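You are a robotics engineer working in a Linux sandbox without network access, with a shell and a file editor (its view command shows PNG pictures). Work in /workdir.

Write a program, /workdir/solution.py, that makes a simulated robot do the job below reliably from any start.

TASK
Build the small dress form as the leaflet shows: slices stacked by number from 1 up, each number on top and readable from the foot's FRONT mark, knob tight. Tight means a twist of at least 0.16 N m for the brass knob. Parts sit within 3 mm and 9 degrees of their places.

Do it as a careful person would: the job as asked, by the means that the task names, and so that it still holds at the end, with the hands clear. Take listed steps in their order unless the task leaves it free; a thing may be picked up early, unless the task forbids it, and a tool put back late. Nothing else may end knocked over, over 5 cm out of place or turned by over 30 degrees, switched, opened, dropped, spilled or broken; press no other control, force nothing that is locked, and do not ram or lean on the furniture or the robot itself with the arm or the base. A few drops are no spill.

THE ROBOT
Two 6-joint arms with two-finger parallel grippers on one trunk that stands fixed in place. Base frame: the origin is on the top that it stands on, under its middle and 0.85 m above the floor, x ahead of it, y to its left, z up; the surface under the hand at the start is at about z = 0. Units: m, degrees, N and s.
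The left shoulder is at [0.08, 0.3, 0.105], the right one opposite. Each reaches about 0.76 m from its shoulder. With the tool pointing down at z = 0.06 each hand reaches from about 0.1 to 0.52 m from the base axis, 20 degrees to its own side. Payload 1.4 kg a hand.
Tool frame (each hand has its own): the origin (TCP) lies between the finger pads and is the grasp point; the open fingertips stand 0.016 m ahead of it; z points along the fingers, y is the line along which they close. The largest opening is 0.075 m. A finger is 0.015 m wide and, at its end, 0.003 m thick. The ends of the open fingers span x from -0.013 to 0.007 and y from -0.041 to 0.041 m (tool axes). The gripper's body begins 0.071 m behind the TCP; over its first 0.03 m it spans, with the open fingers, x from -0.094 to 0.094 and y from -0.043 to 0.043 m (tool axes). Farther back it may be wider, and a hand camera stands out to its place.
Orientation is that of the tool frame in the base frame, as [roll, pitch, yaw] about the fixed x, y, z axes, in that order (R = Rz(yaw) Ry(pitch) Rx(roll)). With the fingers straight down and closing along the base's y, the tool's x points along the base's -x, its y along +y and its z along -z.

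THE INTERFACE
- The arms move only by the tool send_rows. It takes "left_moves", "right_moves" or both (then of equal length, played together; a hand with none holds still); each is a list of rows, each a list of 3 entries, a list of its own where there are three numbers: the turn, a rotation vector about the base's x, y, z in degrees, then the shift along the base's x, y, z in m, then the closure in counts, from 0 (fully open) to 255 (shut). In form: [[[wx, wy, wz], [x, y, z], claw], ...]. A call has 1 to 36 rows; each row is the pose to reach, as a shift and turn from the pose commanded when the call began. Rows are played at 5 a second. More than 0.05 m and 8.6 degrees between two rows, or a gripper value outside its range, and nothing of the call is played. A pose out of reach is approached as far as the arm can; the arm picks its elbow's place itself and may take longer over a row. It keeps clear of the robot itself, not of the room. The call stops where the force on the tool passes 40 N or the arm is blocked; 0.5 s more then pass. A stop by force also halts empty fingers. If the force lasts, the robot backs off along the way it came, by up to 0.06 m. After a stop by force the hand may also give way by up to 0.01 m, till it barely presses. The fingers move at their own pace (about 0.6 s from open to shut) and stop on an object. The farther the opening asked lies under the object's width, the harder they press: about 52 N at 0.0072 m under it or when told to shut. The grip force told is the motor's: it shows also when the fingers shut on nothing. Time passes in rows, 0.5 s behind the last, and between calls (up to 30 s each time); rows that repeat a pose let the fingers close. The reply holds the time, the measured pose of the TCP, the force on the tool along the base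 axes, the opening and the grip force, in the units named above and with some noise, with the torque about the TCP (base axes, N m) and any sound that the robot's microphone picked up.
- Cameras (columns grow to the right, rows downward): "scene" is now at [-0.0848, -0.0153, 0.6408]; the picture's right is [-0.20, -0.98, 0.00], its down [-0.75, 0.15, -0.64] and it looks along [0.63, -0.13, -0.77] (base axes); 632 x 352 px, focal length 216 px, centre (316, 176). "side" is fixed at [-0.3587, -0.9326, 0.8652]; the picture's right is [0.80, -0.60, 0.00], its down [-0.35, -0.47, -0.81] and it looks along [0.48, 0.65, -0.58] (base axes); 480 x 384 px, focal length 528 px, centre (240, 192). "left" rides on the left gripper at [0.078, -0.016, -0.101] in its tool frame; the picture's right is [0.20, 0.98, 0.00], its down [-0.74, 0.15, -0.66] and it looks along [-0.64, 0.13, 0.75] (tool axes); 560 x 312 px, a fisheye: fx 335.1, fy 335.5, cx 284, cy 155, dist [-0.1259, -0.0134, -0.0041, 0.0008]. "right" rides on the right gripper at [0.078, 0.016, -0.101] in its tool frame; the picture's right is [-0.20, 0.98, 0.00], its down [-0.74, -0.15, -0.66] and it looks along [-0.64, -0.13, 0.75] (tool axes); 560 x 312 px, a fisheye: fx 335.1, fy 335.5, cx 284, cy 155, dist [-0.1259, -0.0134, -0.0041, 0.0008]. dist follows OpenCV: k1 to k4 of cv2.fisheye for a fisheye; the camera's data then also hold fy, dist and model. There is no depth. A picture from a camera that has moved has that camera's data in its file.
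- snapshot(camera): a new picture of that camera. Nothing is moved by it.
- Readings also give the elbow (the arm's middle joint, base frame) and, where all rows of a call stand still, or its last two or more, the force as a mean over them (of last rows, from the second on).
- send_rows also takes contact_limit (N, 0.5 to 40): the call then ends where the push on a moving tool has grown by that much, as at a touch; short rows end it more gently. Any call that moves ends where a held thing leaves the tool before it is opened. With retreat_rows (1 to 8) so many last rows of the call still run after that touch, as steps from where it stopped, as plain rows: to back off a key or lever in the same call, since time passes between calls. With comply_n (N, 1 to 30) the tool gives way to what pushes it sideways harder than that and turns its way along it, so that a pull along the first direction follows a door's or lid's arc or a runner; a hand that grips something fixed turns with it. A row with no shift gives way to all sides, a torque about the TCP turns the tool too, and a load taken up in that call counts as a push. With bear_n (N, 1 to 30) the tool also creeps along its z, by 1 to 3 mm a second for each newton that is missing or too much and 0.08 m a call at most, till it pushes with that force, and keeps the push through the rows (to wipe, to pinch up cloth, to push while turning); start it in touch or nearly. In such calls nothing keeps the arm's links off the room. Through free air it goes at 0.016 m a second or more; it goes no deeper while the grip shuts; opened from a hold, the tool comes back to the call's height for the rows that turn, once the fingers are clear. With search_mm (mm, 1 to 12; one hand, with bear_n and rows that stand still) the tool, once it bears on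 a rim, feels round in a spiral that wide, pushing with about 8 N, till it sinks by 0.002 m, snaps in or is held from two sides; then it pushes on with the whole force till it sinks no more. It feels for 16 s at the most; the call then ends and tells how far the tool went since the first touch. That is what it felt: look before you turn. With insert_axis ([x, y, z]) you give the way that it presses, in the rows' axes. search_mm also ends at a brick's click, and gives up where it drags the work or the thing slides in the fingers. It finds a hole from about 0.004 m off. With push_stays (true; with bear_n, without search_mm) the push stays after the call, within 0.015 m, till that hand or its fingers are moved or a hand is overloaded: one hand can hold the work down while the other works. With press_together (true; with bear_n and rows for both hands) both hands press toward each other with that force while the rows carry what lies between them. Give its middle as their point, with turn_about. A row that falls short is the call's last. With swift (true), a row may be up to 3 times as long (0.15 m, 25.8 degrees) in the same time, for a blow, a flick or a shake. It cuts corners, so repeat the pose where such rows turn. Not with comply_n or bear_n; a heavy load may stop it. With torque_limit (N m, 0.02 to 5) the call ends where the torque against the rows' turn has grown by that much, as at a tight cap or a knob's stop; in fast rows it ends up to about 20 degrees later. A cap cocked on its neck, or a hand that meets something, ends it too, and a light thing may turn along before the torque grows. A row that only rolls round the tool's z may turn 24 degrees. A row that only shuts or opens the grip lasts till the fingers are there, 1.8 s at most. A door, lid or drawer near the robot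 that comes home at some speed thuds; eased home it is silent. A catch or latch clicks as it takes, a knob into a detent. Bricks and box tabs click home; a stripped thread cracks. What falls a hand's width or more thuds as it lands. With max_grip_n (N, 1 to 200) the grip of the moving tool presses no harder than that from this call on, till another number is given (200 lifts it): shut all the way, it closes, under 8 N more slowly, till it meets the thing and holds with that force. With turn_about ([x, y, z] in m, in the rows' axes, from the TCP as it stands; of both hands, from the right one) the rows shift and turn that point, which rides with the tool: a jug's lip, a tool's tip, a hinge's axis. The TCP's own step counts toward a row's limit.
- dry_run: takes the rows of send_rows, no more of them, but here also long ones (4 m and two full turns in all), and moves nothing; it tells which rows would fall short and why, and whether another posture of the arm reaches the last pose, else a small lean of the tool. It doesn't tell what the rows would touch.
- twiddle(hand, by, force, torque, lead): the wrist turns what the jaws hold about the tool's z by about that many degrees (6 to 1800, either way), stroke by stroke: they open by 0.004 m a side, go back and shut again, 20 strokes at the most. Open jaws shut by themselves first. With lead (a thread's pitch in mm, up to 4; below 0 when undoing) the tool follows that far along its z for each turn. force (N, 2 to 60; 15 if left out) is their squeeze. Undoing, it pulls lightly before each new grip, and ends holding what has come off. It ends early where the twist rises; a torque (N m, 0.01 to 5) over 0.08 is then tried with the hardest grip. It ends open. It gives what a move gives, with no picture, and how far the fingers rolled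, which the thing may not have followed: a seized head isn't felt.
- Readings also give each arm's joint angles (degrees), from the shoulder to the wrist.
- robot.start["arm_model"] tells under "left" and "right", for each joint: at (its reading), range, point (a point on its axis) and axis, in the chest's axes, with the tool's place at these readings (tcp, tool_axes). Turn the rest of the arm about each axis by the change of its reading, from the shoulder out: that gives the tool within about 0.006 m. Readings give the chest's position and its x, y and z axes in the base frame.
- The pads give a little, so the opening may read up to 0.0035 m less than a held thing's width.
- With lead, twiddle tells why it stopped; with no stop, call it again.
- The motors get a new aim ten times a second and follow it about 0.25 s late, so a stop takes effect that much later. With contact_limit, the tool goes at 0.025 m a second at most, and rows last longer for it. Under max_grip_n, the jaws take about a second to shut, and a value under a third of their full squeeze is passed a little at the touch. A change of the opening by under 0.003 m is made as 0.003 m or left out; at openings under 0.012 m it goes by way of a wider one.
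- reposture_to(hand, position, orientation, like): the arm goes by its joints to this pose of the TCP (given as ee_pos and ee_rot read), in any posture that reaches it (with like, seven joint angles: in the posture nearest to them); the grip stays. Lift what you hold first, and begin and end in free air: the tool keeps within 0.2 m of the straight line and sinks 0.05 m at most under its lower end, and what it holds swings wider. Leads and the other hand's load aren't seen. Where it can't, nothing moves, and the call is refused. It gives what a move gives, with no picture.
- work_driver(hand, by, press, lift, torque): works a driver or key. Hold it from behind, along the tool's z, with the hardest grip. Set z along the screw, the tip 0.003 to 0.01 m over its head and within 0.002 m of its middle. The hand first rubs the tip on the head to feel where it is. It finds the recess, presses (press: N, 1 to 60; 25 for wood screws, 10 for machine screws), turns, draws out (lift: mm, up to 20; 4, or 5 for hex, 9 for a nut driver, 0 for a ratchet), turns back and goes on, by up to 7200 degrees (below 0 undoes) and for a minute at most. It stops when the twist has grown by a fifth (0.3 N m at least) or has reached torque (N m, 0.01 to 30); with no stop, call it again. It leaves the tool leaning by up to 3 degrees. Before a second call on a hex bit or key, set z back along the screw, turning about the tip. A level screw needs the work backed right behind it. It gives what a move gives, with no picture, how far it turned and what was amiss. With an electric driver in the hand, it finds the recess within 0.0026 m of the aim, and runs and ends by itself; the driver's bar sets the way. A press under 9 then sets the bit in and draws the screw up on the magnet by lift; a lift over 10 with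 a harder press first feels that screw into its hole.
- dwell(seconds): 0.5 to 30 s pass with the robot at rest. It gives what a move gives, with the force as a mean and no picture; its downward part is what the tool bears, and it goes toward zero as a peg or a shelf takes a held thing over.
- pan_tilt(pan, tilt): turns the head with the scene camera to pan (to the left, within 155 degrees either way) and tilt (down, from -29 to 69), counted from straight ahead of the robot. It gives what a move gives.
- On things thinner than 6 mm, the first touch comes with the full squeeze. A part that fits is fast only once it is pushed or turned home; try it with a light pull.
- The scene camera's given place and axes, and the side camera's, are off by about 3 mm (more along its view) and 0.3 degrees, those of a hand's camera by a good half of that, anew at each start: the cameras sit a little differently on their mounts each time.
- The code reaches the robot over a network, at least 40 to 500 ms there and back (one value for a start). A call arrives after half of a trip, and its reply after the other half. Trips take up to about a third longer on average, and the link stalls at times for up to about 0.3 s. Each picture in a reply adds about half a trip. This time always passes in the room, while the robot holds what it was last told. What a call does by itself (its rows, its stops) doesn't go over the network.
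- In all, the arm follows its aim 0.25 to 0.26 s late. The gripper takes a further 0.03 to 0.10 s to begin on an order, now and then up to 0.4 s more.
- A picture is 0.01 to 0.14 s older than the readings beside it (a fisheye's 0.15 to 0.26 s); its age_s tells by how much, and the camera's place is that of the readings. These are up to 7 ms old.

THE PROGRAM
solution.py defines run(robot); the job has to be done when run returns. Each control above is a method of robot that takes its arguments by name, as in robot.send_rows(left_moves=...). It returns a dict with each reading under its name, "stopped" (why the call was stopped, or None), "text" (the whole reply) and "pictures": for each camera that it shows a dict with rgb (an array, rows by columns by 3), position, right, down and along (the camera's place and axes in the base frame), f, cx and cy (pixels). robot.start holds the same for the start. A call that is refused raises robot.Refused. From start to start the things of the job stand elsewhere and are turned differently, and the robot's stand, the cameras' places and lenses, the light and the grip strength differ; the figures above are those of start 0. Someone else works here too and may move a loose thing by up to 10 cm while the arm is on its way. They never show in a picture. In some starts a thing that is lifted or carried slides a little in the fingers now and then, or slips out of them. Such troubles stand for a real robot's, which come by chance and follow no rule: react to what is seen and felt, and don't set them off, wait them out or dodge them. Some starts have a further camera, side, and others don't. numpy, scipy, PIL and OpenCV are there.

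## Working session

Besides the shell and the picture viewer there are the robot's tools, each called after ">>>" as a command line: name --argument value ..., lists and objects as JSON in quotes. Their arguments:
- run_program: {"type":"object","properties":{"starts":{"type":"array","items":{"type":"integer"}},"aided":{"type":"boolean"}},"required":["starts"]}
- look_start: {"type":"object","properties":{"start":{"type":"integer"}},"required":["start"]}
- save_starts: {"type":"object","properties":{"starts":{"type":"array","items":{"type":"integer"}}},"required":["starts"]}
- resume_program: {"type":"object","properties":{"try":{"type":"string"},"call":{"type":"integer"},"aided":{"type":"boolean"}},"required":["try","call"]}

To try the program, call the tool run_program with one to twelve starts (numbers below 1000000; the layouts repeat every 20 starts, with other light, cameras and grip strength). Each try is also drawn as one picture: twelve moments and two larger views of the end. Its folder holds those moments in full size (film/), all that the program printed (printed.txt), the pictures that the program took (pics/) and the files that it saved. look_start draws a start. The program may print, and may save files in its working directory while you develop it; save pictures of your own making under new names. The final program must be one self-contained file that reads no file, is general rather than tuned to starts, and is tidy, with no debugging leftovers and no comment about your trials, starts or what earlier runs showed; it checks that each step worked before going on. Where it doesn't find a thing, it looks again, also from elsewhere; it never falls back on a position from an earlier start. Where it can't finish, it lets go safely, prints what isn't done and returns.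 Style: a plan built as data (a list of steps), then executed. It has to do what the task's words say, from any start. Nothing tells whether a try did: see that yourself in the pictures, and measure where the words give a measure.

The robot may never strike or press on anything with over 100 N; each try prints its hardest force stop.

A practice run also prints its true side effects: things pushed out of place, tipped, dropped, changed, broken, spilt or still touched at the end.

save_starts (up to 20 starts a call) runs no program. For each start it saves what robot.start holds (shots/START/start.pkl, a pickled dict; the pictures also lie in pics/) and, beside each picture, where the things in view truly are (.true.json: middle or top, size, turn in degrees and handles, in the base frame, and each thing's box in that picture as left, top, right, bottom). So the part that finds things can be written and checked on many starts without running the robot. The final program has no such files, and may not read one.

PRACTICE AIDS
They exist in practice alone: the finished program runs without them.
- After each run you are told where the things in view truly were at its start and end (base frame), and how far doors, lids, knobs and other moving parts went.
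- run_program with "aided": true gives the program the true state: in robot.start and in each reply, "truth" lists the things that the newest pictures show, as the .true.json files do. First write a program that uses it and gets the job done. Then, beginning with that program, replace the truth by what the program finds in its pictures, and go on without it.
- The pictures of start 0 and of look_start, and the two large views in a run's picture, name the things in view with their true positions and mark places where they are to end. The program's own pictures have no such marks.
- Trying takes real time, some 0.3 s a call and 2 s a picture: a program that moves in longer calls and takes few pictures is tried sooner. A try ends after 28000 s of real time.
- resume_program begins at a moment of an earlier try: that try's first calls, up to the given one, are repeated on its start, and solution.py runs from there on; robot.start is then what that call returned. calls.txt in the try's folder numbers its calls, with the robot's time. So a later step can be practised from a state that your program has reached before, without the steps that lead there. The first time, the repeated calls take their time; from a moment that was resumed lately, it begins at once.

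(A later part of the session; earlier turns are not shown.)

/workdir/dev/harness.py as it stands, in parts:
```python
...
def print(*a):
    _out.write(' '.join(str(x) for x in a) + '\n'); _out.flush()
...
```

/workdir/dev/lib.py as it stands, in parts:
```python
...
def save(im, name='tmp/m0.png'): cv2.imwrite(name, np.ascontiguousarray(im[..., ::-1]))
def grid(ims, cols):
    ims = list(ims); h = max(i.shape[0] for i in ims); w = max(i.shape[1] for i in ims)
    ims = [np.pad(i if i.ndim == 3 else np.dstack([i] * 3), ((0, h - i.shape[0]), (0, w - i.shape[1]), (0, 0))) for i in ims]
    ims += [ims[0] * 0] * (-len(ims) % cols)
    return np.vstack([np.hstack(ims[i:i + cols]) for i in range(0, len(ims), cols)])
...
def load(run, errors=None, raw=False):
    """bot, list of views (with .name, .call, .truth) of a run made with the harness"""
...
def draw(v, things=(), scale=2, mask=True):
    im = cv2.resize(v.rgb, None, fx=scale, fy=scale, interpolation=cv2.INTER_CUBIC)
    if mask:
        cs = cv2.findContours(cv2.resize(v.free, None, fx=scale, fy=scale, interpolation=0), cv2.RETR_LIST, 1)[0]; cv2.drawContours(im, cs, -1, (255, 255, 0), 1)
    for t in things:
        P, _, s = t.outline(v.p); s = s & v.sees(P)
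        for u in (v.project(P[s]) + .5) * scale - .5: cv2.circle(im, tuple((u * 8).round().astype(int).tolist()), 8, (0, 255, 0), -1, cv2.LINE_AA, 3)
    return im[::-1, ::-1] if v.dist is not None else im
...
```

```bash
cd /workdir; cat src/50_planning.py dev/harness.py dev/e17.py dev/lib.py dev/show.py dev/fake.py dev/prep.py; ls runs | tail -20
```

```text
# ---------------------------------------------------------------- free paths

EFFORT = np.array([1.0, 1.0, 1.0, 0.6, 0.6, 0.4])       # how much a degree of each joint counts on a path
BODY = [[0.0, 0.0, 0.05, 0.7], [0.06, 0.3, 0.075, 0.18], [0.06, -0.3, 0.075, 0.18]]     # neck and shoulders, as posts
BENCH = np.array([[-0.15, -0.47], [0.52, 0.49]])        # corners of the work area; things may stand around it
HEADROOM = 0.42                                         # above this, the arms may leave the work area
FLOOR = 0.035                                           # paths stay above whatever lies on the bench
CORNERS = [[0.43, y, 0.12, 0.3] for y in (-0.48, 0.48)]  # left alone until they have been looked at


class Space:
    """What the arms keep clear of: the bench, the things on it, the surroundings and each other."""

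    def __init__(self, bot):
        self.bot, self.things, self.unknown = bot, {}, CORNERS
        self.chance = np.random.default_rng(0)

    def other(self, arm):
        return self.bot.right if arm is self.bot.left else self.bot.left

    def gaps(self, points, but=()):
        """From each point to the nearest thing or to the surroundings."""
        posts = np.vstack(BODY + self.unknown + [thing.posts() for name, thing in self.things.items() if name not in but])
        aside = np.linalg.norm(points[..., None, :2] - posts[:, :2], axis=-1) - posts[:, 2]
        above = points[..., None, 2] - posts[:, 3]
        to_posts = np.where((aside > 0) & (above > 0), np.hypot(aside, above), np.maximum(aside, above)).min(-1)
        inside = np.minimum(points[..., :2] - BENCH[0], BENCH[1] - points[..., :2]).min(-1)
        return np.minimum(to_posts, np.maximum(inside + 0.02, points[..., 2] - HEADROOM))

    def clearance(self, arm, qs, width=None, but=(), floor=FLOOR):
        """The least gap at each set of joint angles."""
        centres, radii = arm.balls(np.atleast_2d(qs), arm.width() if width is None else width)
        other = self.other(arm)
        theirs, their_radii = other.balls(other.aim[None], other.width())
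        to_other = (np.linalg.norm(centres[:, :, None] - theirs[0], axis=3) - their_radii).min(2) - 0.02
        return (np.min([self.gaps(centres, but), to_other, centres[..., 2] - floor], 0) - radii).min(1)

    def room_at(self, arm, p, R, **how):
        """Joint angles and clearances of many tool poses; minus one for those out of reach."""
        qs, gaps = arm.true.solve(p, R), np.full(len(p), -1.0)
        reached = arm.room(qs) > 4
        if reached.any():
            gaps[reached] = self.clearance(arm, qs[reached], **how)
        return qs, gaps

    def route(self, arm, goal, margin):
        """A free path to joint angles, from two random trees that grow toward each other; None if they do not meet."""
        ends = np.array([arm.aim, goal])
        at_ends = self.clearance(arm, ends) - 0.003

        def toward(a, b):
            """The free part of a straight path, and whether that is all of it."""
            qs = np.linspace(a, b, int(np.abs((b - a) * EFFORT).max() / 2) + 2)
            away = np.linalg.norm((qs[:, None] - ends) * EFFORT, axis=2)
            free = self.clearance(arm, qs) > np.minimum(margin, (at_ends + 0.0006 * away).min(1))
            return qs[:None if free.all() else max(free.argmin(), 1)], free.all()

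        def grow(tree, target):
            path = min(tree, key=lambda path: np.linalg.norm((path[-1] - target) * EFFORT))
            qs, arrived = toward(path[-1], target)
            tree.append(np.vstack([path, qs[1:]]))
            return arrived

        trees, target = [[ends[:1]], [ends[1:]]], goal
        for attempt in range(300):
            first, second = trees[attempt % 2], trees[1 - attempt % 2]
            grow(first, target)
            if grow(second, first[-1][-1]):
                break
            target = ends[0] + self.chance.uniform(-0.2, 1.2) * (goal - ends[0])
            target = np.clip(target + self.chance.normal(size=6) * self.chance.uniform(5, 35), *arm.range)
        else:
            return None
        path = np.vstack([trees[0][-1], trees[1][-1][::-1]])
        for _ in range(40 * (attempt > 0)):
            a, b = np.sort(self.chance.integers(len(path), size=2))
            qs, arrived = toward(path[a], path[b])
            path = np.vstack([path[:a], qs, path[b + 1:]]) if arrived else path
        return path

    def travel(self, arm, goal, settle=False):
        for margin in (0.025, 0.014):
            path = self.route(arm, goal, margin)
            if path is not None:
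                return arm.follow([*path[2:-1:2], goal], settle)
        note("stuck", arm.aim, goal, self.clearance(arm, np.array([arm.aim, goal])))
        raise Trouble("no free path for the %s arm" % arm.name)

    def reach(self, arm, p, R, settle=False):
        q = arm.true.solve(p, R)
        if arm.room(q) < 1:
            raise Trouble("the %s hand cannot reach" % arm.name)
        self.travel(arm, q, settle)

    def park(self, arm):
        p, R = np.array([0.27, 0.3 * arm.side, 0.17]), tool(0.0, 10.0)
        if np.linalg.norm(arm.pose()[0] - p) > 0.03:
            self.reach(arm, p, R)

    def vantages(self, arm, points, count):
        """Postures from which the camera sees the points steeply, closely and from all sides."""
        eye, need, chosen = copy.copy(arm.eye), np.ones(len(points)), []
        for sector in np.linspace(-1, 1, count) * min(100, 18 * count):
            targets = points[self.chance.choice(len(points), 300, p=need / need.sum())]
            swing, lean, roll, far = self.chance.uniform([-35, -30, -0.3, 0.16], [35, 20, 0.3, 0.28], (300, 4)).T
            R = tool(arm.true.azimuth(targets) + sector + swing, lean) @ turn(roll[:, None] * [1, 0, 0])
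            p = targets - R @ arm.mount[0] - far[:, None] * (R @ unit(np.array([-0.4, 0, 1])))
            qs, gaps = self.room_at(arm, p, R)
            options = []
            for q in qs[gaps > 0.03][:40]:
                eye.p, eye.R = arm.camera(q, arm.errors)
                options.append((eye.quality(points), q))
            if options:
                quality, q = max(options, key=lambda option: option[0] @ need)
                need = need * (1 - 0.7 * quality)
                chosen.append(q)
        return chosen


# ---- development harness (not part of the final program)
import pickle, time, traceback, os
np.set_printoptions(precision=2, suppress=True, linewidth=220)
_out = open('out.txt', 'w'); LOG = []; TRUTH = {}; COUNT = [0]
_print = print
def print(*a):
    _out.write(' '.join(str(x) for x in a) + '\n'); _out.flush()
_call = Bot.call
def _logged(self, control, **kw):
    r = _call(self, control, **kw); COUNT[0] += 1
    if 'truth' in r: TRUTH['now'] = r['truth']
    if r.get('stopped'): print('   !! stop', COUNT[0], r['stopped'])
    for k in r:
        if k not in TRUTH['keys'] and k not in ('taken', 'truth') and 'joints allow' not in k and 'mean force' not in k: print('   !! note', COUNT[0], k, ':', str(r[k])[:200])
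    LOG.append(('call', COUNT[0], control, {k: v for k, v in r.items() if k not in ('pictures', 'text')}))
    if control == 'snapshot' and kw['camera'] in ('scene', 'side'):
        LOG.append(('fixed', COUNT[0], kw['camera'], {k: v for k, v in r['pictures'][kw['camera']].items() if k != 'rgb'}))
    return r
Bot.call = _logged
_look = Arm.look
def _looked(self, *a, **k):
    v = _look(self, *a, **k)
    LOG.append(('view', COUNT[0], self.name, dict(links=v.joints, width=self.width(), errors=self.errors.copy())))
    return v
Arm.look = _looked
def state(arm, tag=''):
    r = arm.bot.reading; p, R = arm.pose(); pa, Ra = arm.true.forward(arm.aim)
    print(tag, '#%d' % COUNT[0], 't', r['time'], arm.name, 'at', p * 1e3, 'err', (p - pa) * 1e3, np.degrees(rotvec(R @ Ra.T)), 'F', r[arm.name + '_force'], r[arm.name + '_moment'], 'w', r[arm.name + '_gripper_width'], r[arm.name + '_grasp_force'])
def truth(i, tag='', quiet=False):
    t = TRUTH['now'][i]
    if not quiet: print('   truth', tag, t['name'], t['centre'], t['yaw'], t['tilt'])
    return np.array(t['centre']), t['yaw']
class _P(pickle.Pickler):
    def persistent_id(self, o):
        if isinstance(o, type) and globals().get(o.__name__) is o and o.__module__ == __name__: return o.__name__
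class _U(pickle.Unpickler):
    def persistent_load(self, n): return globals()[n]
_follow = Arm.follow
def _followed(self, aims, settle=False, **k):
    _follow(self, aims, settle, **k)
    if settle: LOG.append(('settle', COUNT[0], self.name, dict(aim=self.aim, command=self.command, motors=self.motors(), joints=self.joints(), load=self.load)))
Arm.follow = _followed
def checkpoint(bot, extra=None):
    robot, bot.robot = bot.robot, None
    with open('state%04d.pkl' % COUNT[0], 'wb') as f: _P(f).dump((bot, extra, COUNT[0], LOG[0]))
    bot.robot = robot
    print('== checkpoint', COUNT[0])
def restore(robot, run, call):
    bot, extra, COUNT[0], LOG[0] = _U(open('/workdir/runs/%s/state%04d.pkl' % (run, call), 'rb')).load()
    TRUTH['keys'] = set(LOG[0][1])
    bot.robot = robot
    return bot, extra
def guarded(f):
    def run(robot):
        TRUTH['now'] = robot.start.get('truth'); TRUTH['keys'] = set(robot.start)
        LOG.append(('start', {k: v for k, v in robot.start.items()}))
        try: f(robot)
        except Exception: print(traceback.format_exc())
        finally: pickle.dump(LOG, open('log.pkl', 'wb'))
    return run
CAL = {13: ([0,-0.22,0.31,3.5,-0.72,-4.53,-0.96,1.18,0.02,0.12,-0.21,0.01,17.8,-1.46,-6.51,0.1,-1.09], [0.01,0.5,-0.36,0.38,0.87,-0.13,-1.05,-0.33,-1.19,-0.04,-0.19,0.01,2.06,2.73,-2.28,0.1,-1.1]),
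       10: ([0.01,0.37,-0.65,-1.56,1.43,0.68,1.78,-1.34,-3.52,0.11,-0.22,0.04,-7.27,-3.44,-2.74,0.1,-1.1], [0.01,0.36,-0.17,0.19,2.02,0.81,0.35,2.07,-4.16,0.04,-0.19,-0.07,1.99,5.3,-2.24,0.1,-1.1])}
def calibrated(robot):
    b = Bot(robot); n = 13 if robot.start['truth'][0]['yaw'] == -84 else 10
    for a, e in zip((b.left, b.right), CAL[n]): a.correct(np.array(e, float))
    return b
NAMES = ['foot', 'spine', 'column', 'hem'] + ['slice %d' % i for i in range(1, 13)]
def note(*a, thing=None, held=None):
    print('#%d' % COUNT[0], *a)
    t = thing if thing is not None else held
    if t is not None: LOG.append(('fit', COUNT[0], a[0], dict(name=t.name, p=t.p, R=t.R, held=held is not None, bare=getattr(t, 'bare', 0), parts=[(x.name, x.p, x.R) for x in getattr(t, 'parts', ())])))
@guarded
def run(robot):
    b = Bot(robot); B = Builder(b)
    for i, step in enumerate(PLAN):
        print('STEP', i, step, b.reading['time']); getattr(B, step[0])(*step[1:]); checkpoint(b, (B, i + 1))
# loads the program's sources for offline work
import pickle, glob, sys, json, os
import numpy as np
np.set_printoptions(precision=2, suppress=True, linewidth=220)
for _f in sorted(glob.glob('/workdir/src/*.py')):
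    exec(compile(open(_f).read(), _f, 'exec'), globals())
class FakeRobot:
    def __init__(s, start): s.start = start
def fakebot(n):
    return Bot(FakeRobot(pickle.load(open('/workdir/shots/%d/start.pkl' % n, 'rb'))))
def plot(x, y, xl, yl, size=(560, 260), hl=(), title='', colour=(0, 0, 200), im=None):
    if im is None: im = np.full((size[1], size[0], 3), 255, np.uint8)
    u = lambda a: ((np.asarray(a, float) - xl[0]) / (xl[1] - xl[0]) * size[0]).astype(int)
    v = lambda a: ((yl[1] - np.asarray(a, float)) / (yl[1] - yl[0]) * size[1]).astype(int)
    for z in hl: cv2.line(im, (0, int(v(z))), (size[0], int(v(z))), (255, 0, 0), 1)
    for a, b in zip(u(x), v(y)): cv2.circle(im, (int(a), int(b)), 1, colour, -1)
    cv2.putText(im, title, (4, 14), 0, .45, (0, 0, 0)); cv2.rectangle(im, (0, 0), (size[0] - 1, size[1] - 1), (0, 0, 0))
    return im
def save(im, name='tmp/m0.png'): cv2.imwrite(name, np.ascontiguousarray(im[..., ::-1]))
def grid(ims, cols):
    ims = list(ims); h = max(i.shape[0] for i in ims); w = max(i.shape[1] for i in ims)
    ims = [np.pad(i if i.ndim == 3 else np.dstack([i] * 3), ((0, h - i.shape[0]), (0, w - i.shape[1]), (0, 0))) for i in ims]
    ims += [ims[0] * 0] * (-len(ims) % cols)
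    return np.vstack([np.hstack(ims[i:i + cols]) for i in range(0, len(ims), cols)])
from PIL import Image
def load(run, errors=None, raw=False):
    """bot, list of views (with .name, .call, .truth) of a run made with the harness"""
    L = pickle.load(open(run + '/log.pkl', 'rb')); b = Bot(FakeRobot(L[0][1]))
    fs = sorted([f for f in glob.glob(run + '/pics/*.png') if not os.path.basename(f).startswith('000') and 'scene' not in f], key=lambda f: int(os.path.basename(f).split('_')[0]))
    fs = [f for f in fs if 'side' not in f]; fs = fs[len(fs) - sum(e[0] == 'view' for e in L):]
    V = []; tr = L[0][1].get('truth')
    for e in L[1:]:
        if e[0] == 'call': tr = e[3].get('truth', tr)
        if e[0] == 'view':
            f = fs[len(V)]; assert e[2] in f
            a = getattr(b, e[2]); a.correct((e[3]['errors'] if len(e[3]['errors']) > 12 and not raw else ERROR_MEAN) if errors is None else errors[e[2]])
            v = View(dict(L[0][1]['pictures'][e[2]], rgb=np.array(Image.open(f).convert('RGB'))))
            a.placed(v, e[3]['links'], e[3]['width']); v.name, v.call, v.truth, v.width, v.file = e[2], e[1], tr, e[3]['width'], f
            V.append(v)
    return b, V
def draw(v, things=(), scale=2, mask=True):
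    im = cv2.resize(v.rgb, None, fx=scale, fy=scale, interpolation=cv2.INTER_CUBIC)
    if mask:
        cs = cv2.findContours(cv2.resize(v.free, None, fx=scale, fy=scale, interpolation=0), cv2.RETR_LIST, 1)[0]; cv2.drawContours(im, cs, -1, (255, 255, 0), 1)
    for t in things:
        P, _, s = t.outline(v.p); s = s & v.sees(P)
        for u in (v.project(P[s]) + .5) * scale - .5: cv2.circle(im, tuple((u * 8).round().astype(int).tolist()), 8, (0, 255, 0), -1, cv2.LINE_AA, 3)
    return im[::-1, ::-1] if v.dist is not None else im
def note(*a,**k): print(*a)
import sys,glob
from PIL import Image, ImageDraw
# show.py run cols scale first last [crop]
run,cols,scale,a,b=sys.argv[1],int(sys.argv[2]),float(sys.argv[3]),int(sys.argv[4]),int(sys.argv[5])
crop=tuple(map(int,sys.argv[6].split(','))) if len(sys.argv)>6 else (0,0,560,312)
fs=sorted([f for f in glob.glob(run+'/pics/*.png') if not f.split('/')[-1].startswith('000')],key=lambda f:int(f.split('/')[-1].split('_')[0]))
print(len(fs)); fs=fs[a:b]
w,h=int((crop[2]-crop[0])*scale),int((crop[3]-crop[1])*scale)
W=Image.new('RGB',(w*cols,h*((len(fs)+cols-1)//cols)))
for i,f in enumerate(fs):
    im=Image.open(f)
    im=(im.rotate(180).crop(crop) if ('left' in f.split('/')[-1] or 'right' in f.split('/')[-1]) else im).resize((w,h),Image.LANCZOS)
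    ImageDraw.Draw(im).text((3,3),f'{a+i} '+f.split('/')[-1][:-4],fill='red'); W.paste(im,(w*(i%cols),h*(i//cols)))
W.save('tmp/m0.png')
# kinematic dry run of the plan on surveyed layouts
import prep, lib, time, traceback
from prep import *
def things_of(run):
    f='tmp/things_%s.pkl'%run
    b,V=cached('runs/'+run)
    if not os.path.exists(f):
        F=recognise([v for v in V if v.name=='left'],*SIDES['left']); F.update(recognise([v for v in V if v.name=='right'],*SIDES['right']))
        pickle.dump({k:(t.p,t.R) for k,t in F.items()},open(f,'wb'))
    D=pickle.load(open(f,'rb')); T={t.name:t.at(*D[t.name]) for t in [FOOT,KNOB]+STACK if t.name in D}
    tr=V[-1].truth[1]; T['spine']=SPINE.at(np.r_[tr['centre'][:2],.261],yawed(tr['yaw'])); T['block']=Thing('block',[.05]*3).at(np.r_[tr['centre'][:2],.05],np.eye(3))
    if 'column' not in T:
        R=turn(np.radians([0,26,0]))@yawed(25.); T['column']=STACK[0].at(V[-1].truth[2]['centre']+.015*R[:,2],R)
    return b,T
ROWS=[0]; LOW=[1]
def send(self,commands,**k): self.command=commands[-1]; ROWS[0]+=len(commands)+4; return True
def grip(self,width,rows=3,**k):
    ROWS[0]+=7; self._w=width if width else self._want-.001; return self._w
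def ffit(thing,views,spread,reaches=()):
    t=thing.changed(np.zeros(6)); t.support=.9; return t
_g=Bench.grip
def bgrip(self,arm,name): arm._want=self.things[name].size[1]; _g(self,arm,name)
def patch():
    Arm.send=send; Arm.grip=grip; Arm.joints=lambda s:s.aim; Arm.width=lambda s:getattr(s,'_w',.075); Arm.look=lambda s:copy.copy(s.eye); Bench.grip=bgrip
    lib.fit=ffit; lib.readable=lambda t,v:t
    lib.note=lambda *a,**k: print('   ',*a) if a[0] in SHOW else None
SHOW=('carry','stuck')
if __name__=='__main__':
    L=[(run,)+things_of(run) for run in sys.argv[1:]]; patch()
    for run,b,T in L:
        B=Builder(b); B.things=T; B.unknown=[]; t=time.time(); ROWS[0]=0; print(run)
        try:
            for step in PLAN[2:]: getattr(B,step[0])(*step[1:])
        except Exception: print(step,traceback.format_exc())
        print('  cpu',time.time()-t,'sim',ROWS[0]/5)
# calibrated views of the survey runs, cached
from lib import *
def cached(run):
    b,V=load(run,raw=True); f='tmp/cal_%s.pkl'%os.path.basename(run)
    if not os.path.exists(f):
        for a in (b.left,b.right): calibrate(a,[v for v in V if v.name==a.name])
        pickle.dump(([b.left.errors,b.right.errors],[(v.p,v.R) for v in V]),open(f,'wb'))
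    E,P=pickle.load(open(f,'rb')); b.left.correct(E[0]); b.right.correct(E[1])
    for v,(p,R) in zip(V,P): v.p,v.R=p,R
    return b,V
def ortho(V,lo,hi,z,res=.001):
    X,Y=np.meshgrid(np.arange(hi[0],lo[0],-res),np.arange(hi[1],lo[1],-res),indexing='ij'); P=np.dstack([X,Y,X*0+z])
    S=[];W=[]
    for v in V:
        S.append(v.sample(v.project(P))); d=v.p-P; W.append(v.sees(P)*unit(d)[...,2]**8/(d**2).sum(2))
    S=np.array(S);W=np.array(W); return ((S*W[...,None]).sum(0)/(W.sum(0)[...,None]+1e-9)).astype(np.uint8)
if __name__=='__main__':
    ims=[]
    for n in (13,10,16,7):
        b,V=cached('runs/008_start%d'%n); ims.append(ortho(V,(.12,-.52),(.5,.5),.021,.0012))
    save(grid(ims,1))
008_start7
009_start13
010_start13
011_start13
012_start13
013_start13
014_start13
015_start13
016_start13
017_start102
017_start103
017_start104
017_start107
017_start109
017_start111
017_start116
017_start118
018_start103
018_start118
018_start13
```

```bash
cd /workdir; cat runs/018_start118/out.txt; ls runs/018_start118 runs/018_start118/pics | head -80; sed -n 1,400p runs/018_start13/out.txt | cut -c1-200
```

```text
STEP 0 ('survey', 'right') 0.0
#34 found {'cap': 0.99, 'slice 5': 0.98, 'slice 2': 0.96, 'neck': 0.94, 'hem': 0.94, 'slice 11': 0.94, 'column': 0.91, 'knob': 0.84, 'slice 9': 0.83, 'foot': 0.75}
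#34 survey right [-0.01  0.03  0.04  3.   -2.1  -3.28 -0.3   1.54 -1.83  0.15  0.26 -0.09 14.67 -3.23 -9.27  0.1  -1.09] shift [ 0.    0.   -3.33] foot [280.54 -20.34  39.33] -88.76435621057603 (array([ 390.16, -425.59,  261.  ]), np.float64(0.9421487603305785))
== checkpoint 34
STEP 1 ('survey', 'left') 61.1
#68 found {'slice 13': 0.98, 'slice 12': 0.97, 'slice 3': 0.97, 'slice 7': 0.96, 'slice 6': 0.95, 'slice 4': 0.95, 'slice 1': 0.95, 'slice 8': 0.95, 'slice 10': 0.93, 'foot': 0.79}
#68 survey left [-0.01  0.05 -0.16 -0.71 -1.41  0.02 -0.61  0.35 -2.82 -0.02 -0.33 -0.01 -3.77  4.26 -2.37  0.1  -1.1 ] shift [-2.2   0.14  1.05] foot [282.89 -20.59  34.95] -90.53149761877307 None
== checkpoint 68
STEP 2 ('plant',) 137.1
#72 relook foot 0.94 [281.65 -20.17  33.49] -89.4 by [ 1.11  0.17 -2.51]
#77 sight 2 0.96 [ 389.63 -426.18  261.  ] 1.0 tilt 0.2 by [-0.53 -0.59 -0.  ]
#80 grip spine 0.0115 [-138.07    0.35  -63.94]
#88 insert [0 0 0] depth -3.6
#93 insert [-2 -2  0] depth 2.9
#98 insert [ 2 -2  0] depth 3.4
#103 insert [-2  2  0] depth 1.6
#108 insert [2 2 0] depth 3.1
#113 insert [-4 -4  0] depth 0.8
Traceback (most recent call last):
  File "solution.py", line 1391, in run
    try: f(robot)
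         ~^^^^^^^
  File "solution.py", line 1410, in run
    print('STEP', i, step, b.reading['time']); getattr(B, step[0])(*step[1:]); checkpoint(b, (B, i + 1))
                                               ~~~~~~~~~~~~~~~~~~~^^^^^^^^^^^
  File "solution.py", line 1188, in plant
    self.insert()
    ~~~~~~~~~~~^^
  File "solution.py", line 1217, in insert
    raise Trouble("the spine did not go into the socket")
<run_path>.Trouble: the spine did not go into the socket

runs/018_start118:
calls.txt
film
film.png
log.pkl
out.txt
pics
printed.txt
solution.py
state0034.pkl
state0068.pkl

runs/018_start118/pics:
000_left.json
000_left.png
000_right.json
000_right.png
000_scene.json
000_scene.png
000_side.json
000_side.png
005_right.json
005_right.png
007_right.json
007_right.png
010_right.json
010_right.png
012_right.json
012_right.png
015_right.json
015_right.png
017_right.json
017_right.png
020_right.json
020_right.png
022_right.json
022_right.png
025_right.json
025_right.png
027_right.json
027_right.png
030_right.json
030_right.png
032_right.json
032_right.png
035_right.json
035_right.png
037_right.json
037_right.png
040_right.json
040_right.png
042_right.json
042_right.png
048_left.json
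048_left.png
050_left.json
050_left.png
053_left.json
053_left.png
055_left.json
055_left.png
058_left.json
058_left.png
060_left.json
060_left.png
063_left.json
063_left.png
065_left.json
065_left.png
068_left.json
068_left.png
070_left.json
070_left.png
073_left.json
073_left.png
075_left.json
075_left.png
077_left.json
077_left.png
080_left.json
STEP 0 ('survey', 'right') 0.0
#34 found {'slice 11': 0.99, 'cap': 0.99, 'hem': 0.98, 'slice 5': 0.98, 'neck': 0.97, 'slice 2': 0.97, 'foot': 0.92, 'slice 9': 0.92, 'column': 0.92, 'knob': 0.86}
#34 survey right [ 0.01  0.39 -1.01  0.8   0.78 -0.23 -0.73  0.04 -0.59  0.02 -0.2  -0.01  1.4   2.54 -6.39  0.1  -1.1 ] shift [ 0.    0.   -0.86] foot [274.83 -26.86  36.86] -83.29554942763349 (array
== checkpoint 34
STEP 1 ('survey', 'left') 64.1
#69 found {'slice 13': 0.99, 'slice 3': 0.98, 'slice 1': 0.98, 'slice 10': 0.97, 'slice 8': 0.97, 'slice 7': 0.96, 'slice 4': 0.95, 'slice 6': 0.94, 'slice 12': 0.93, 'foot': 0.77}
#69 survey left [ 0.    0.29 -0.34  3.89 -0.71 -4.63 -0.61  1.56  1.1   0.11 -0.35 -0.01 19.26 -0.13 -6.84  0.1  -1.09] shift [ 2.54  1.42 -0.4 ] foot [272.29 -28.27  36.4 ] -84.65073574105912 None
== checkpoint 69
STEP 2 ('plant',) 150.0
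#73 relook foot 0.95 [274.6  -26.72  35.57] -84.1 by [-0.23  0.14 -0.43]
#78 sight 2 0.87 [ 389.2  -426.17  261.  ] 89.2 tilt 0.4 by [-0.91  0.85  0.  ]
#81 grip spine 0.0116 [-137.08    0.86  -64.96]
#89 insert [0 0 0] depth 7.3
#90    depth 25.7
== checkpoint 93
STEP 3 ('find_all',) 230.0
== checkpoint 93
STEP 4 ('stack', 'column') 230.0
#100 sight 3 0.86 [275.05 -28.84 261.63] 96.7 tilt 0.3 by [ 0.45 -2.12  1.07]
#100 carry knob right merit 8.0 heading 45 lean 0 roll -0 to yaw 0
#103 relook knob 0.80 [ 390.03 -358.32   32.04] 0.0 by [-0.   -2.07  1.14]
#106 at knob [0.23 0.65 1.54]
#107 grip knob 0.0291 [ 0.3  -0.42  1.53]
#110 gauge knob 0.93 [-2.72 -0.    2.28] [ 0.13 -0.86  0.  ]
#114 put knob [-0.44  2.15  5.95]
#118 relook knob 0.73 [147.74  30.05  24.39] -0.0 by [-1.82 -2.09  0.39]
#118 carry column right merit 8.0 heading -23 lean 0 roll 0 to yaw -90
#122 relook column 0.99 [ 364.62 -230.8    37.44] 112.4 by [-0.16 -0.81  0.07]
#125 at column [0.75 1.46 1.93]
#126 grip column 0.0304 [ 0.37 -1.43  1.92]
#130 gauge column 0.98 [-0.98  0.15 -0.18] [ 0.4   0.02 -0.01]
#134 put column [-0.57  1.73  4.99]
#138 relook column 0.93 [149.84  32.99  52.75] -89.8 by [ 2.67  1.21 -1.65]
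#141 at column [ 1.28  0.28 -0.56]
#142 grip column 0.0306 [-4.17  1.    4.81]
#145 gauge column 0.63 [ 2.42 -0.29 -5.26] [-0.8  -1.45  0.87]
#148    stud 5.9
#149    sink 5.9 -> -3.7 [ 0.04 -1.8 ] [-0.6, -0.1, -1.4]
#150    sink -3.7 -> -12.6 [ 0.11 -2.27] [-1.0, -0.8, -2.3]
#151    sink -12.6 -> -57.8 [ 0.53 -2.73] [1.2, 0.2, -0.5]
#152    sink -57.8 -> -103.5 [-0.4  -2.52] [-1.2, 0.2, -0.8]
#153    sink -103.5 -> -146.7 [ 0.75 -3.4 ] [-1.6, -0.2, -1.9]
#154    sink -146.7 -> -188.9 [ 0.1 -2.1] [0.4, -1.2, 0.4]
#155    sink -188.9 -> -217.6 [ 1.18 -1.98] [-0.1, -1.1, 0.0]
#156    sink -217.6 -> -226.4 [ 1.73 -1.65] [0.4, -1.6, 2.0]
#157    sink -226.4 -> -226.5 [ 1.69 -1.66] [0.4, -1.6, 1.6]
#157    seat -0.4
#161 check column 0.97 [2.12 1.71 0.7 ]
== checkpoint 161
STEP 5 ('stack', 'hem') 412.9
#168 sight 3 0.86 [274.2  -28.82 261.79] 96.0 tilt 0.4 by [-0.85  0.02  0.15]
#171 relook knob 0.80 [147.82  31.31  23.64] -0.0 by [ 0.08  1.26 -0.75]
#171 carry hem right merit 8.0 heading -90 lean -0 roll -0 to yaw -90
#174 relook hem 0.98 [ 306.33 -347.12   16.13] 89.7 by [ 1.12 -0.87 -0.02]
#177 at hem [0.54 0.23 0.27]
#178 grip hem 0.0576 [-0.45 -0.57  9.27]
#182 gauge hem 0.89 [-0.05  0.24 -0.52] [ 0.53  0.14 -0.11]
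#186 put hem [-0.13  1.41  5.28]
#190 relook hem 0.97 [148.16  32.23  31.99] -89.8 by [ 0.47 -0.49 -0.65]
#193 at hem [0.   0.48 0.47]
#194 grip hem 0.0576 [ 1.17 -0.54  7.88]
#197 gauge hem 0.82 [-1.97 -0.03  0.02] [ 0.03 -1.37 -0.18]
#200    stud 6.8
#201    sink 6.8 -> -3.4 [ 0.1  -1.14] [0.8, 0.5, 0.4]
#202    sink -3.4 -> -10.9 [-0.22 -1.23] [1.9, 0.3, 0.9]
#203    sink -10.9 -> -56.9 [ 0.34 -2.08] [1.4, 0.5, 0.4]
#204    sink -56.9 -> -102.7 [ 0.03 -3.16] [0.7, 0.4, 0.8]
#205    sink -102.7 -> -143.3 [ 0.   -2.97] [-0.3, 0.2, -0.8]
#206    sink -143.3 -> -184.4 [ 0.18 -2.09] [0.6, -1.1, -0.5]
#207    sink -184.4 -> -190.0 [ 0.9  -3.22] [1.1, -0.4, -0.3]
#208    sink -190.0 -> -196.6 [ 1.17 -1.15] [1.1, -1.3, 3.1]
#209    sink -196.6 -> -196.2 [ 2.32 -1.61] [-0.9, -0.7, 1.4]
#209    seat -0.0
#213 check hem 0.91 [ 2.64 -0.49  0.99]
== checkpoint 213
STEP 6 ('stack', 'slice 1') 553.5
#220 sight 3 0.77 [274.71 -25.97 262.11] 96.9 tilt 1.0 by [0.52 2.86 0.33]
#224 relook knob 0.89 [149.49  30.21  22.74] -0.0 by [ 1.67 -1.1  -0.91]
#224 carry slice 1 left merit 8.0 heading -90 lean -0 roll 0 to yaw -90
#227 relook slice 1 0.98 [307.6  291.34  20.24] -90.3 by [1.18 0.   1.03]
#230 at slice 1 [ 0.46 -0.64  0.59]
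#231 grip slice 1 0.0566 [ 0.28 -1.48  6.48]
#234 gauge slice 1 0.96 [-1.11  0.71  0.89] [ 0.21 -0.11 -0.01]
#238 put slice 1 [-0.07 -1.64  3.77]
#243 relook slice 1 1.00 [147.62  29.03  34.43] -90.0 by [-1.79  0.45 -0.31]
#246 at slice 1 [ 0.9   0.4  -0.89]
#247 grip slice 1 0.0568 [-2.73  2.17  5.65]
#250 gauge slice 1 0.94 [-1.98 -0.14  0.  ] [-0.25 -0.35 -0.06]
#253    stud 11.6
#258    stud 6.8
#259    sink 6.8 -> -2.2 [-0.15 -1.29] [-0.4, 0.8, 1.1]
#260    sink -2.2 -> -1.8 [1.03 0.25] [-0.1, 0.1, 1.9]
#265    stud 6.9
#266    sink 6.9 -> -4.4 [ 0.89 -1.64] [1.7, 0.6, 0.8]
#267    sink -4.4 -> -13.9 [-0.57 -1.23] [1.1, 0.3, 0.0]
#268    sink -13.9 -> -59.5 [ 0.07 -2.86] [-0.7, 0.9, -0.7]
#269    sink -59.5 -> -103.3 [ 0.19 -1.42] [1.3, 0.0, 0.7]
#270    sink -103.3 -> -143.3 [ 1.86 -1.5 ] [-0.2, 0.1, 0.5]
#271    sink -143.3 -> -178.1 [ 2.35 -0.8 ] [0.7, 0.7, 0.1]
#272    sink -178.1 -> -186.2 [ 3.54 -0.85] [-0.3, 0.0, 0.0]
#273    sink -186.2 -> -185.9 [ 2.93 -0.23] [0.4, -1.1, 2.4]
#273    seat 1.7
#277 check slice 1 0.82 [ 1.98 -5.62  0.1 ]
== checkpoint 277
STEP 7 ('stack', 'slice 2') 727.9
#282 sight 2 0.88 [270.38 -23.16 262.64] 95.0 tilt 1.7 by [-1.33  2.81  0.52]
#285 relook knob 0.78 [147.63  30.17  23.66] -0.0 by [-1.86 -0.04  0.92]
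#285 carry slice 2 right merit -4.6 heading -90 lean 30 roll 0 to yaw 135
#289 relook slice 2 0.97 [ 220.41 -414.49   19.68] -90.1 by [ 0.66 -0.58  0.56]
#292 at slice 2 [ 0.38 -0.24  0.22]
#293 grip slice 2 0.0546 [ 0.58 -2.58  8.53]
#297 gauge slice 2 0.89 [ 0.08  0.03 -0.29] [0.01 0.04 0.24]
#301 put slice 2 [0.93 0.29 4.09]
#303 carry slice 2 left merit -1.4 heading -45 lean 15 roll 0 to yaw -150
#306 relook slice 2 0.92 [150.41  29.17  34.49] 134.7 by [ 1.85 -1.28 -1.17]
#309 at slice 2 [-0.37 -0.13  1.33]
#310 grip slice 2 0.0546 [-0.13  2.58  8.81]
#313 gauge slice 2 0.90 [ 0.42  0.62 -1.12] [-0.47 -0.16  0.77]
#317 put slice 2 [ 0.01 -1.43  2.47]
#319 carry slice 2 left merit 7.4 heading -150 lean 15 roll 0 to yaw -90
#323 relook slice 2 0.91 [147.44  27.71  34.58] -150.6 by [-0.19 -1.02 -1.08]
#326 at slice 2 [0.24 0.74 0.43]
#327 grip slice 2 0.0546 [-0.6  -1.48  8.12]
#330 gauge slice 2 0.93 [ 0.16  0.52 -1.26] [-0.28  0.67  0.2 ]
#334 put slice 2 [ 0.63 -0.94  3.22]
#339 relook slice 2 1.00 [145.39  29.95  35.36] -88.8 by [-2.86  0.72 -0.3 ]
#342 at slice 2 [-0.41 -0.27 -1.35]
#343 grip slice 2 0.0547 [-3.49  1.86  5.95]
#346 gauge slice 2 0.88 [ 1.3  -0.11 -0.73] [-0.3   1.09  0.03]
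#349    stud 5.1
#350    sink 5.1 -> -3.3 [-0.19 -0.04] [1.4, -0.6, 1.1]
#351    sink -3.3 -> -13.3 [ 0.09 -1.71] [1.3, -0.2, 1.2]
#352    sink -13.3 -> -58.8 [-1.4  -0.67] [-0.3, -1.0, 0.0]
#353    sink -58.8 -> -104.1 [ 0.71 -1.7 ] [0.4, 0.2, -0.6]
#354    sink -104.1 -> -144.9 [ 1.09 -1.33] [-1.2, -0.2, -0.7]
#355    sink -144.9 -> -168.3 [ 1.6  -1.86] [0.8, -0.2, 0.9]
#356    sink -168.3 -> -174.1 [ 0.87 -0.52] [0.6, -0.2, 3.3]
#357    sink -174.1 -> -174.2 [ 0.71 -0.28] [1.3, -1.8, 2.2]
#357    seat 1.8
#361 check slice 2 0.84 [ 1.91 -0.92 -0.18]
== checkpoint 361
STEP 8 ('stack', 'slice 3') 969.3
#366 sight 2 0.89 [270.01 -23.81 262.33] 95.4 tilt 1.6 by [-0.37 -0.65 -0.3 ]
#370 relook knob 0.88 [149.13  29.79  22.43] -0.0 by [ 1.5  -0.38 -1.23]
#370 carry slice 3 left merit 8.0 heading -90 lean 0 roll 1 to yaw -90
#373 relook slice 3 0.97 [390.62 382.62  18.36] -90.6 by [ 1.14 -0.2  -0.24]
#376 at slice 3 [1.44 1.03 2.69]
#377 grip slice 3 0.0527 [-1.07 -3.43  8.55]
#380 gauge slice 3 0.94 [-1.19  0.65 -0.76] [0.35 0.73 0.06]
#384 put slice 3 [-0.06 -1.5   2.19]
#389 relook slice 3 1.00 [147.88  29.02  34.42] -89.7 by [-1.2   0.72 -0.02]
#392 at slice 3 [0.08 0.46 0.09]
#393 grip slice 3 0.0525 [-1.85  2.09  6.12]
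#396 gauge slice 3 0.89 [-2.26 -0.09 -0.72] [-0.52 -1.32  0.53]
#399    stud 11.8
#404    stud 6.4
#405    sink 6.4 -> -3.4 [-0.11 -0.9 ] [-0.1, -0.5, -0.8]
#406    sink -3.4 -> -13.0 [-0.18 -0.78] [-0.3, 0.4, -0.4]
#407    sink -13.0 -> -60.0 [-1.12 -1.6 ] [-0.2, 0.3, -1.2]
#408    sink -60.0 -> -105.9 [-1.11 -2.66] [-0.6, 0.9, -1.2]
#409    sink -105.9 -> -148.4 [-1.46 -1.71] [0.4, 0.1, 1.0]
#410    sink -148.4 -> -158.0 [-1.6  -1.74] [0.2, -0.4, -0.5]
#411    sink -158.0 -> -163.5 [-1.64 -0.76] [1.8, -1.3, 3.3]
#412    sink -163.5 -> -163.5 [-1.   -1.21] [0.5, -0.8, 2.3]
#412    seat 0.3
#416 check slice 3 0.97 [-1.32  0.81  0.  ]
== checkpoint 416
STEP 9 ('stack', 'slice 4') 1121.2
#421 sight 2 0.92 [270.72 -23.12 261.72] 94.7 tilt 1.7 by [-2.29  0.7  -0.62]
#425 relook knob 0.86 [149.15  30.17  22.09] -0.0 by [ 0.02  0.38 -0.34]
#425 carry slice 4 left merit 8.0 heading -90 lean 0 roll -0 to yaw -90
#428 relook slice 4 0.94 [223.21 189.82  20.32] -90.5 by [0.58 0.23 0.61]
#431 at slice 4 [-0.06 -0.37 -0.02]
#432 grip slice 4 0.0486 [ 0.36 -1.06  5.98]
#435 gauge slice 4 0.83 [-0.91  0.64  0.23] [ 0.85  0.58 -0.04]
#439 put slice 4 [-0.47 -1.28  3.02]
#444 relook slice 4 0.97 [146.64  27.61  35.09] -89.0 by [-2.04 -1.28  1.  ]
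#447 at slice 4 [ 0.77 -0.11 -0.71]
#448 grip slice 4 0.0486 [-2.93  1.84  6.09]
#451 gauge slice 4 0.89 [ 0.16  0.04 -0.06] [-0.11  0.95  0.21]
#454    stud 7.4
#455    sink 7.4 -> -0.7 [-0.49 -0.55] [-0.1, 0.4, -0.1]
#456    sink -0.7 -> -0.8 [1.93 0.4 ] [1.3, 0.2, 3.7]
#461    stud 6.3
#462    sink 6.3 -> -0.8 [ 0.33 -0.21] [0.0, 0.5, 0.1]
#463    sink -0.8 -> -0.4 [1.7  0.67] [0.8, -0.3, 2.4]
#468    stud 6.7
#469    sink 6.7 -> -0.6 [ 1.35 -0.36] [0.8, -0.1, 1.1]
#470    sink -0.6 -> -0.8 [2.38 0.63] [0.6, -0.1, 3.7]
#475    stud 13.4
#480    stud 7.3
#481    sink 7.3 -> -0.5 [0.06 0.2 ] [1.2, 0.1, 0.7]
#482    sink -0.5 -> -0.9 [1.82 0.62] [0.4, 0.0, 1.8]
Traceback (most recent call last):
  File "solution.py", line 1391, in run
    try: f(robot)
         ~^^^^^^^
  File "solution.py", line 1410, in run
    print('STEP', i, step, b.reading['time']); getattr(B, step[0])(*step[1:]); checkpoint(b, (B, i + 1))
                                               ~~~~~~~~~~~~~~~~~~~^^^^^^^^^^^
  File "solution.py", line 1314, in stack
    raise Trouble("the %s did not go onto the spine" % name)
<run_path>.Trouble: the slice 4 did not go onto the spine
```

```bash
cd /workdir; cat > dev/t28.py <<'E'
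from lib import *
b,V=load('runs/018_start13')
W=[v for v in V if v.call>=418]
print([(v.call,v.name) for v in W])
ims=[np.ascontiguousarray(draw(v,scale=1,mask=False)) for v in W if v.call>=451 or v.call<422]
for im,v in zip(ims,[v for v in W if v.call>=451 or v.call<422]): cv2.putText(im,str(v.call),(4,14),0,.5,(255,0,0))
save(grid(ims,3))
E
PYTHONPATH=dev python dev/t28.py
```

```text
Traceback (most recent call last):
  File "/workdir/dev/t28.py", line 1, in <module>
    from lib import *
  File "/workdir/dev/lib.py", line 6, in <module>
    exec(compile(open(_f).read(), _f, 'exec'), globals())
    ~~~~^^^^^^^^^^^^^^^^^^^^^^^^^^^^^^^^^^^^^^^^^^^^^^^^^
  File "/workdir/src/10_geometry.py", line 3, in <module>
    import cv2
ModuleNotFoundError: No module named 'cv2'
```

View /workdir/tmp/m0.png

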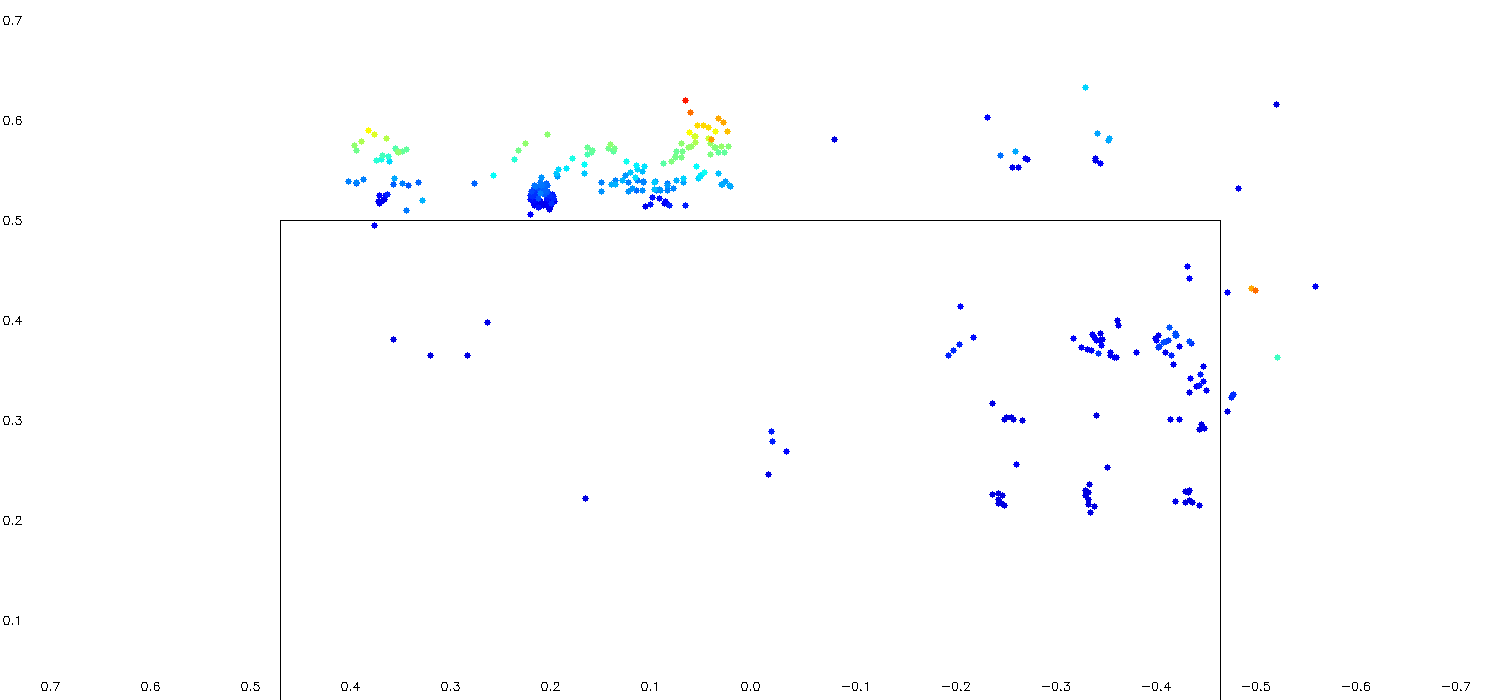

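```bash
cd /workdir; python dev/t28.py
```

```text
[(419, 'right'), (421, 'right'), (425, 'left'), (428, 'left'), (435, 'left'), (444, 'right'), (451, 'right'), (453, 'right'), (457, 'right'), (460, 'right'), (464, 'right'), (467, 'right'), (471, 'right'), (474, 'right'), (476, 'right'), (479, 'right'), (483, 'right')]
```

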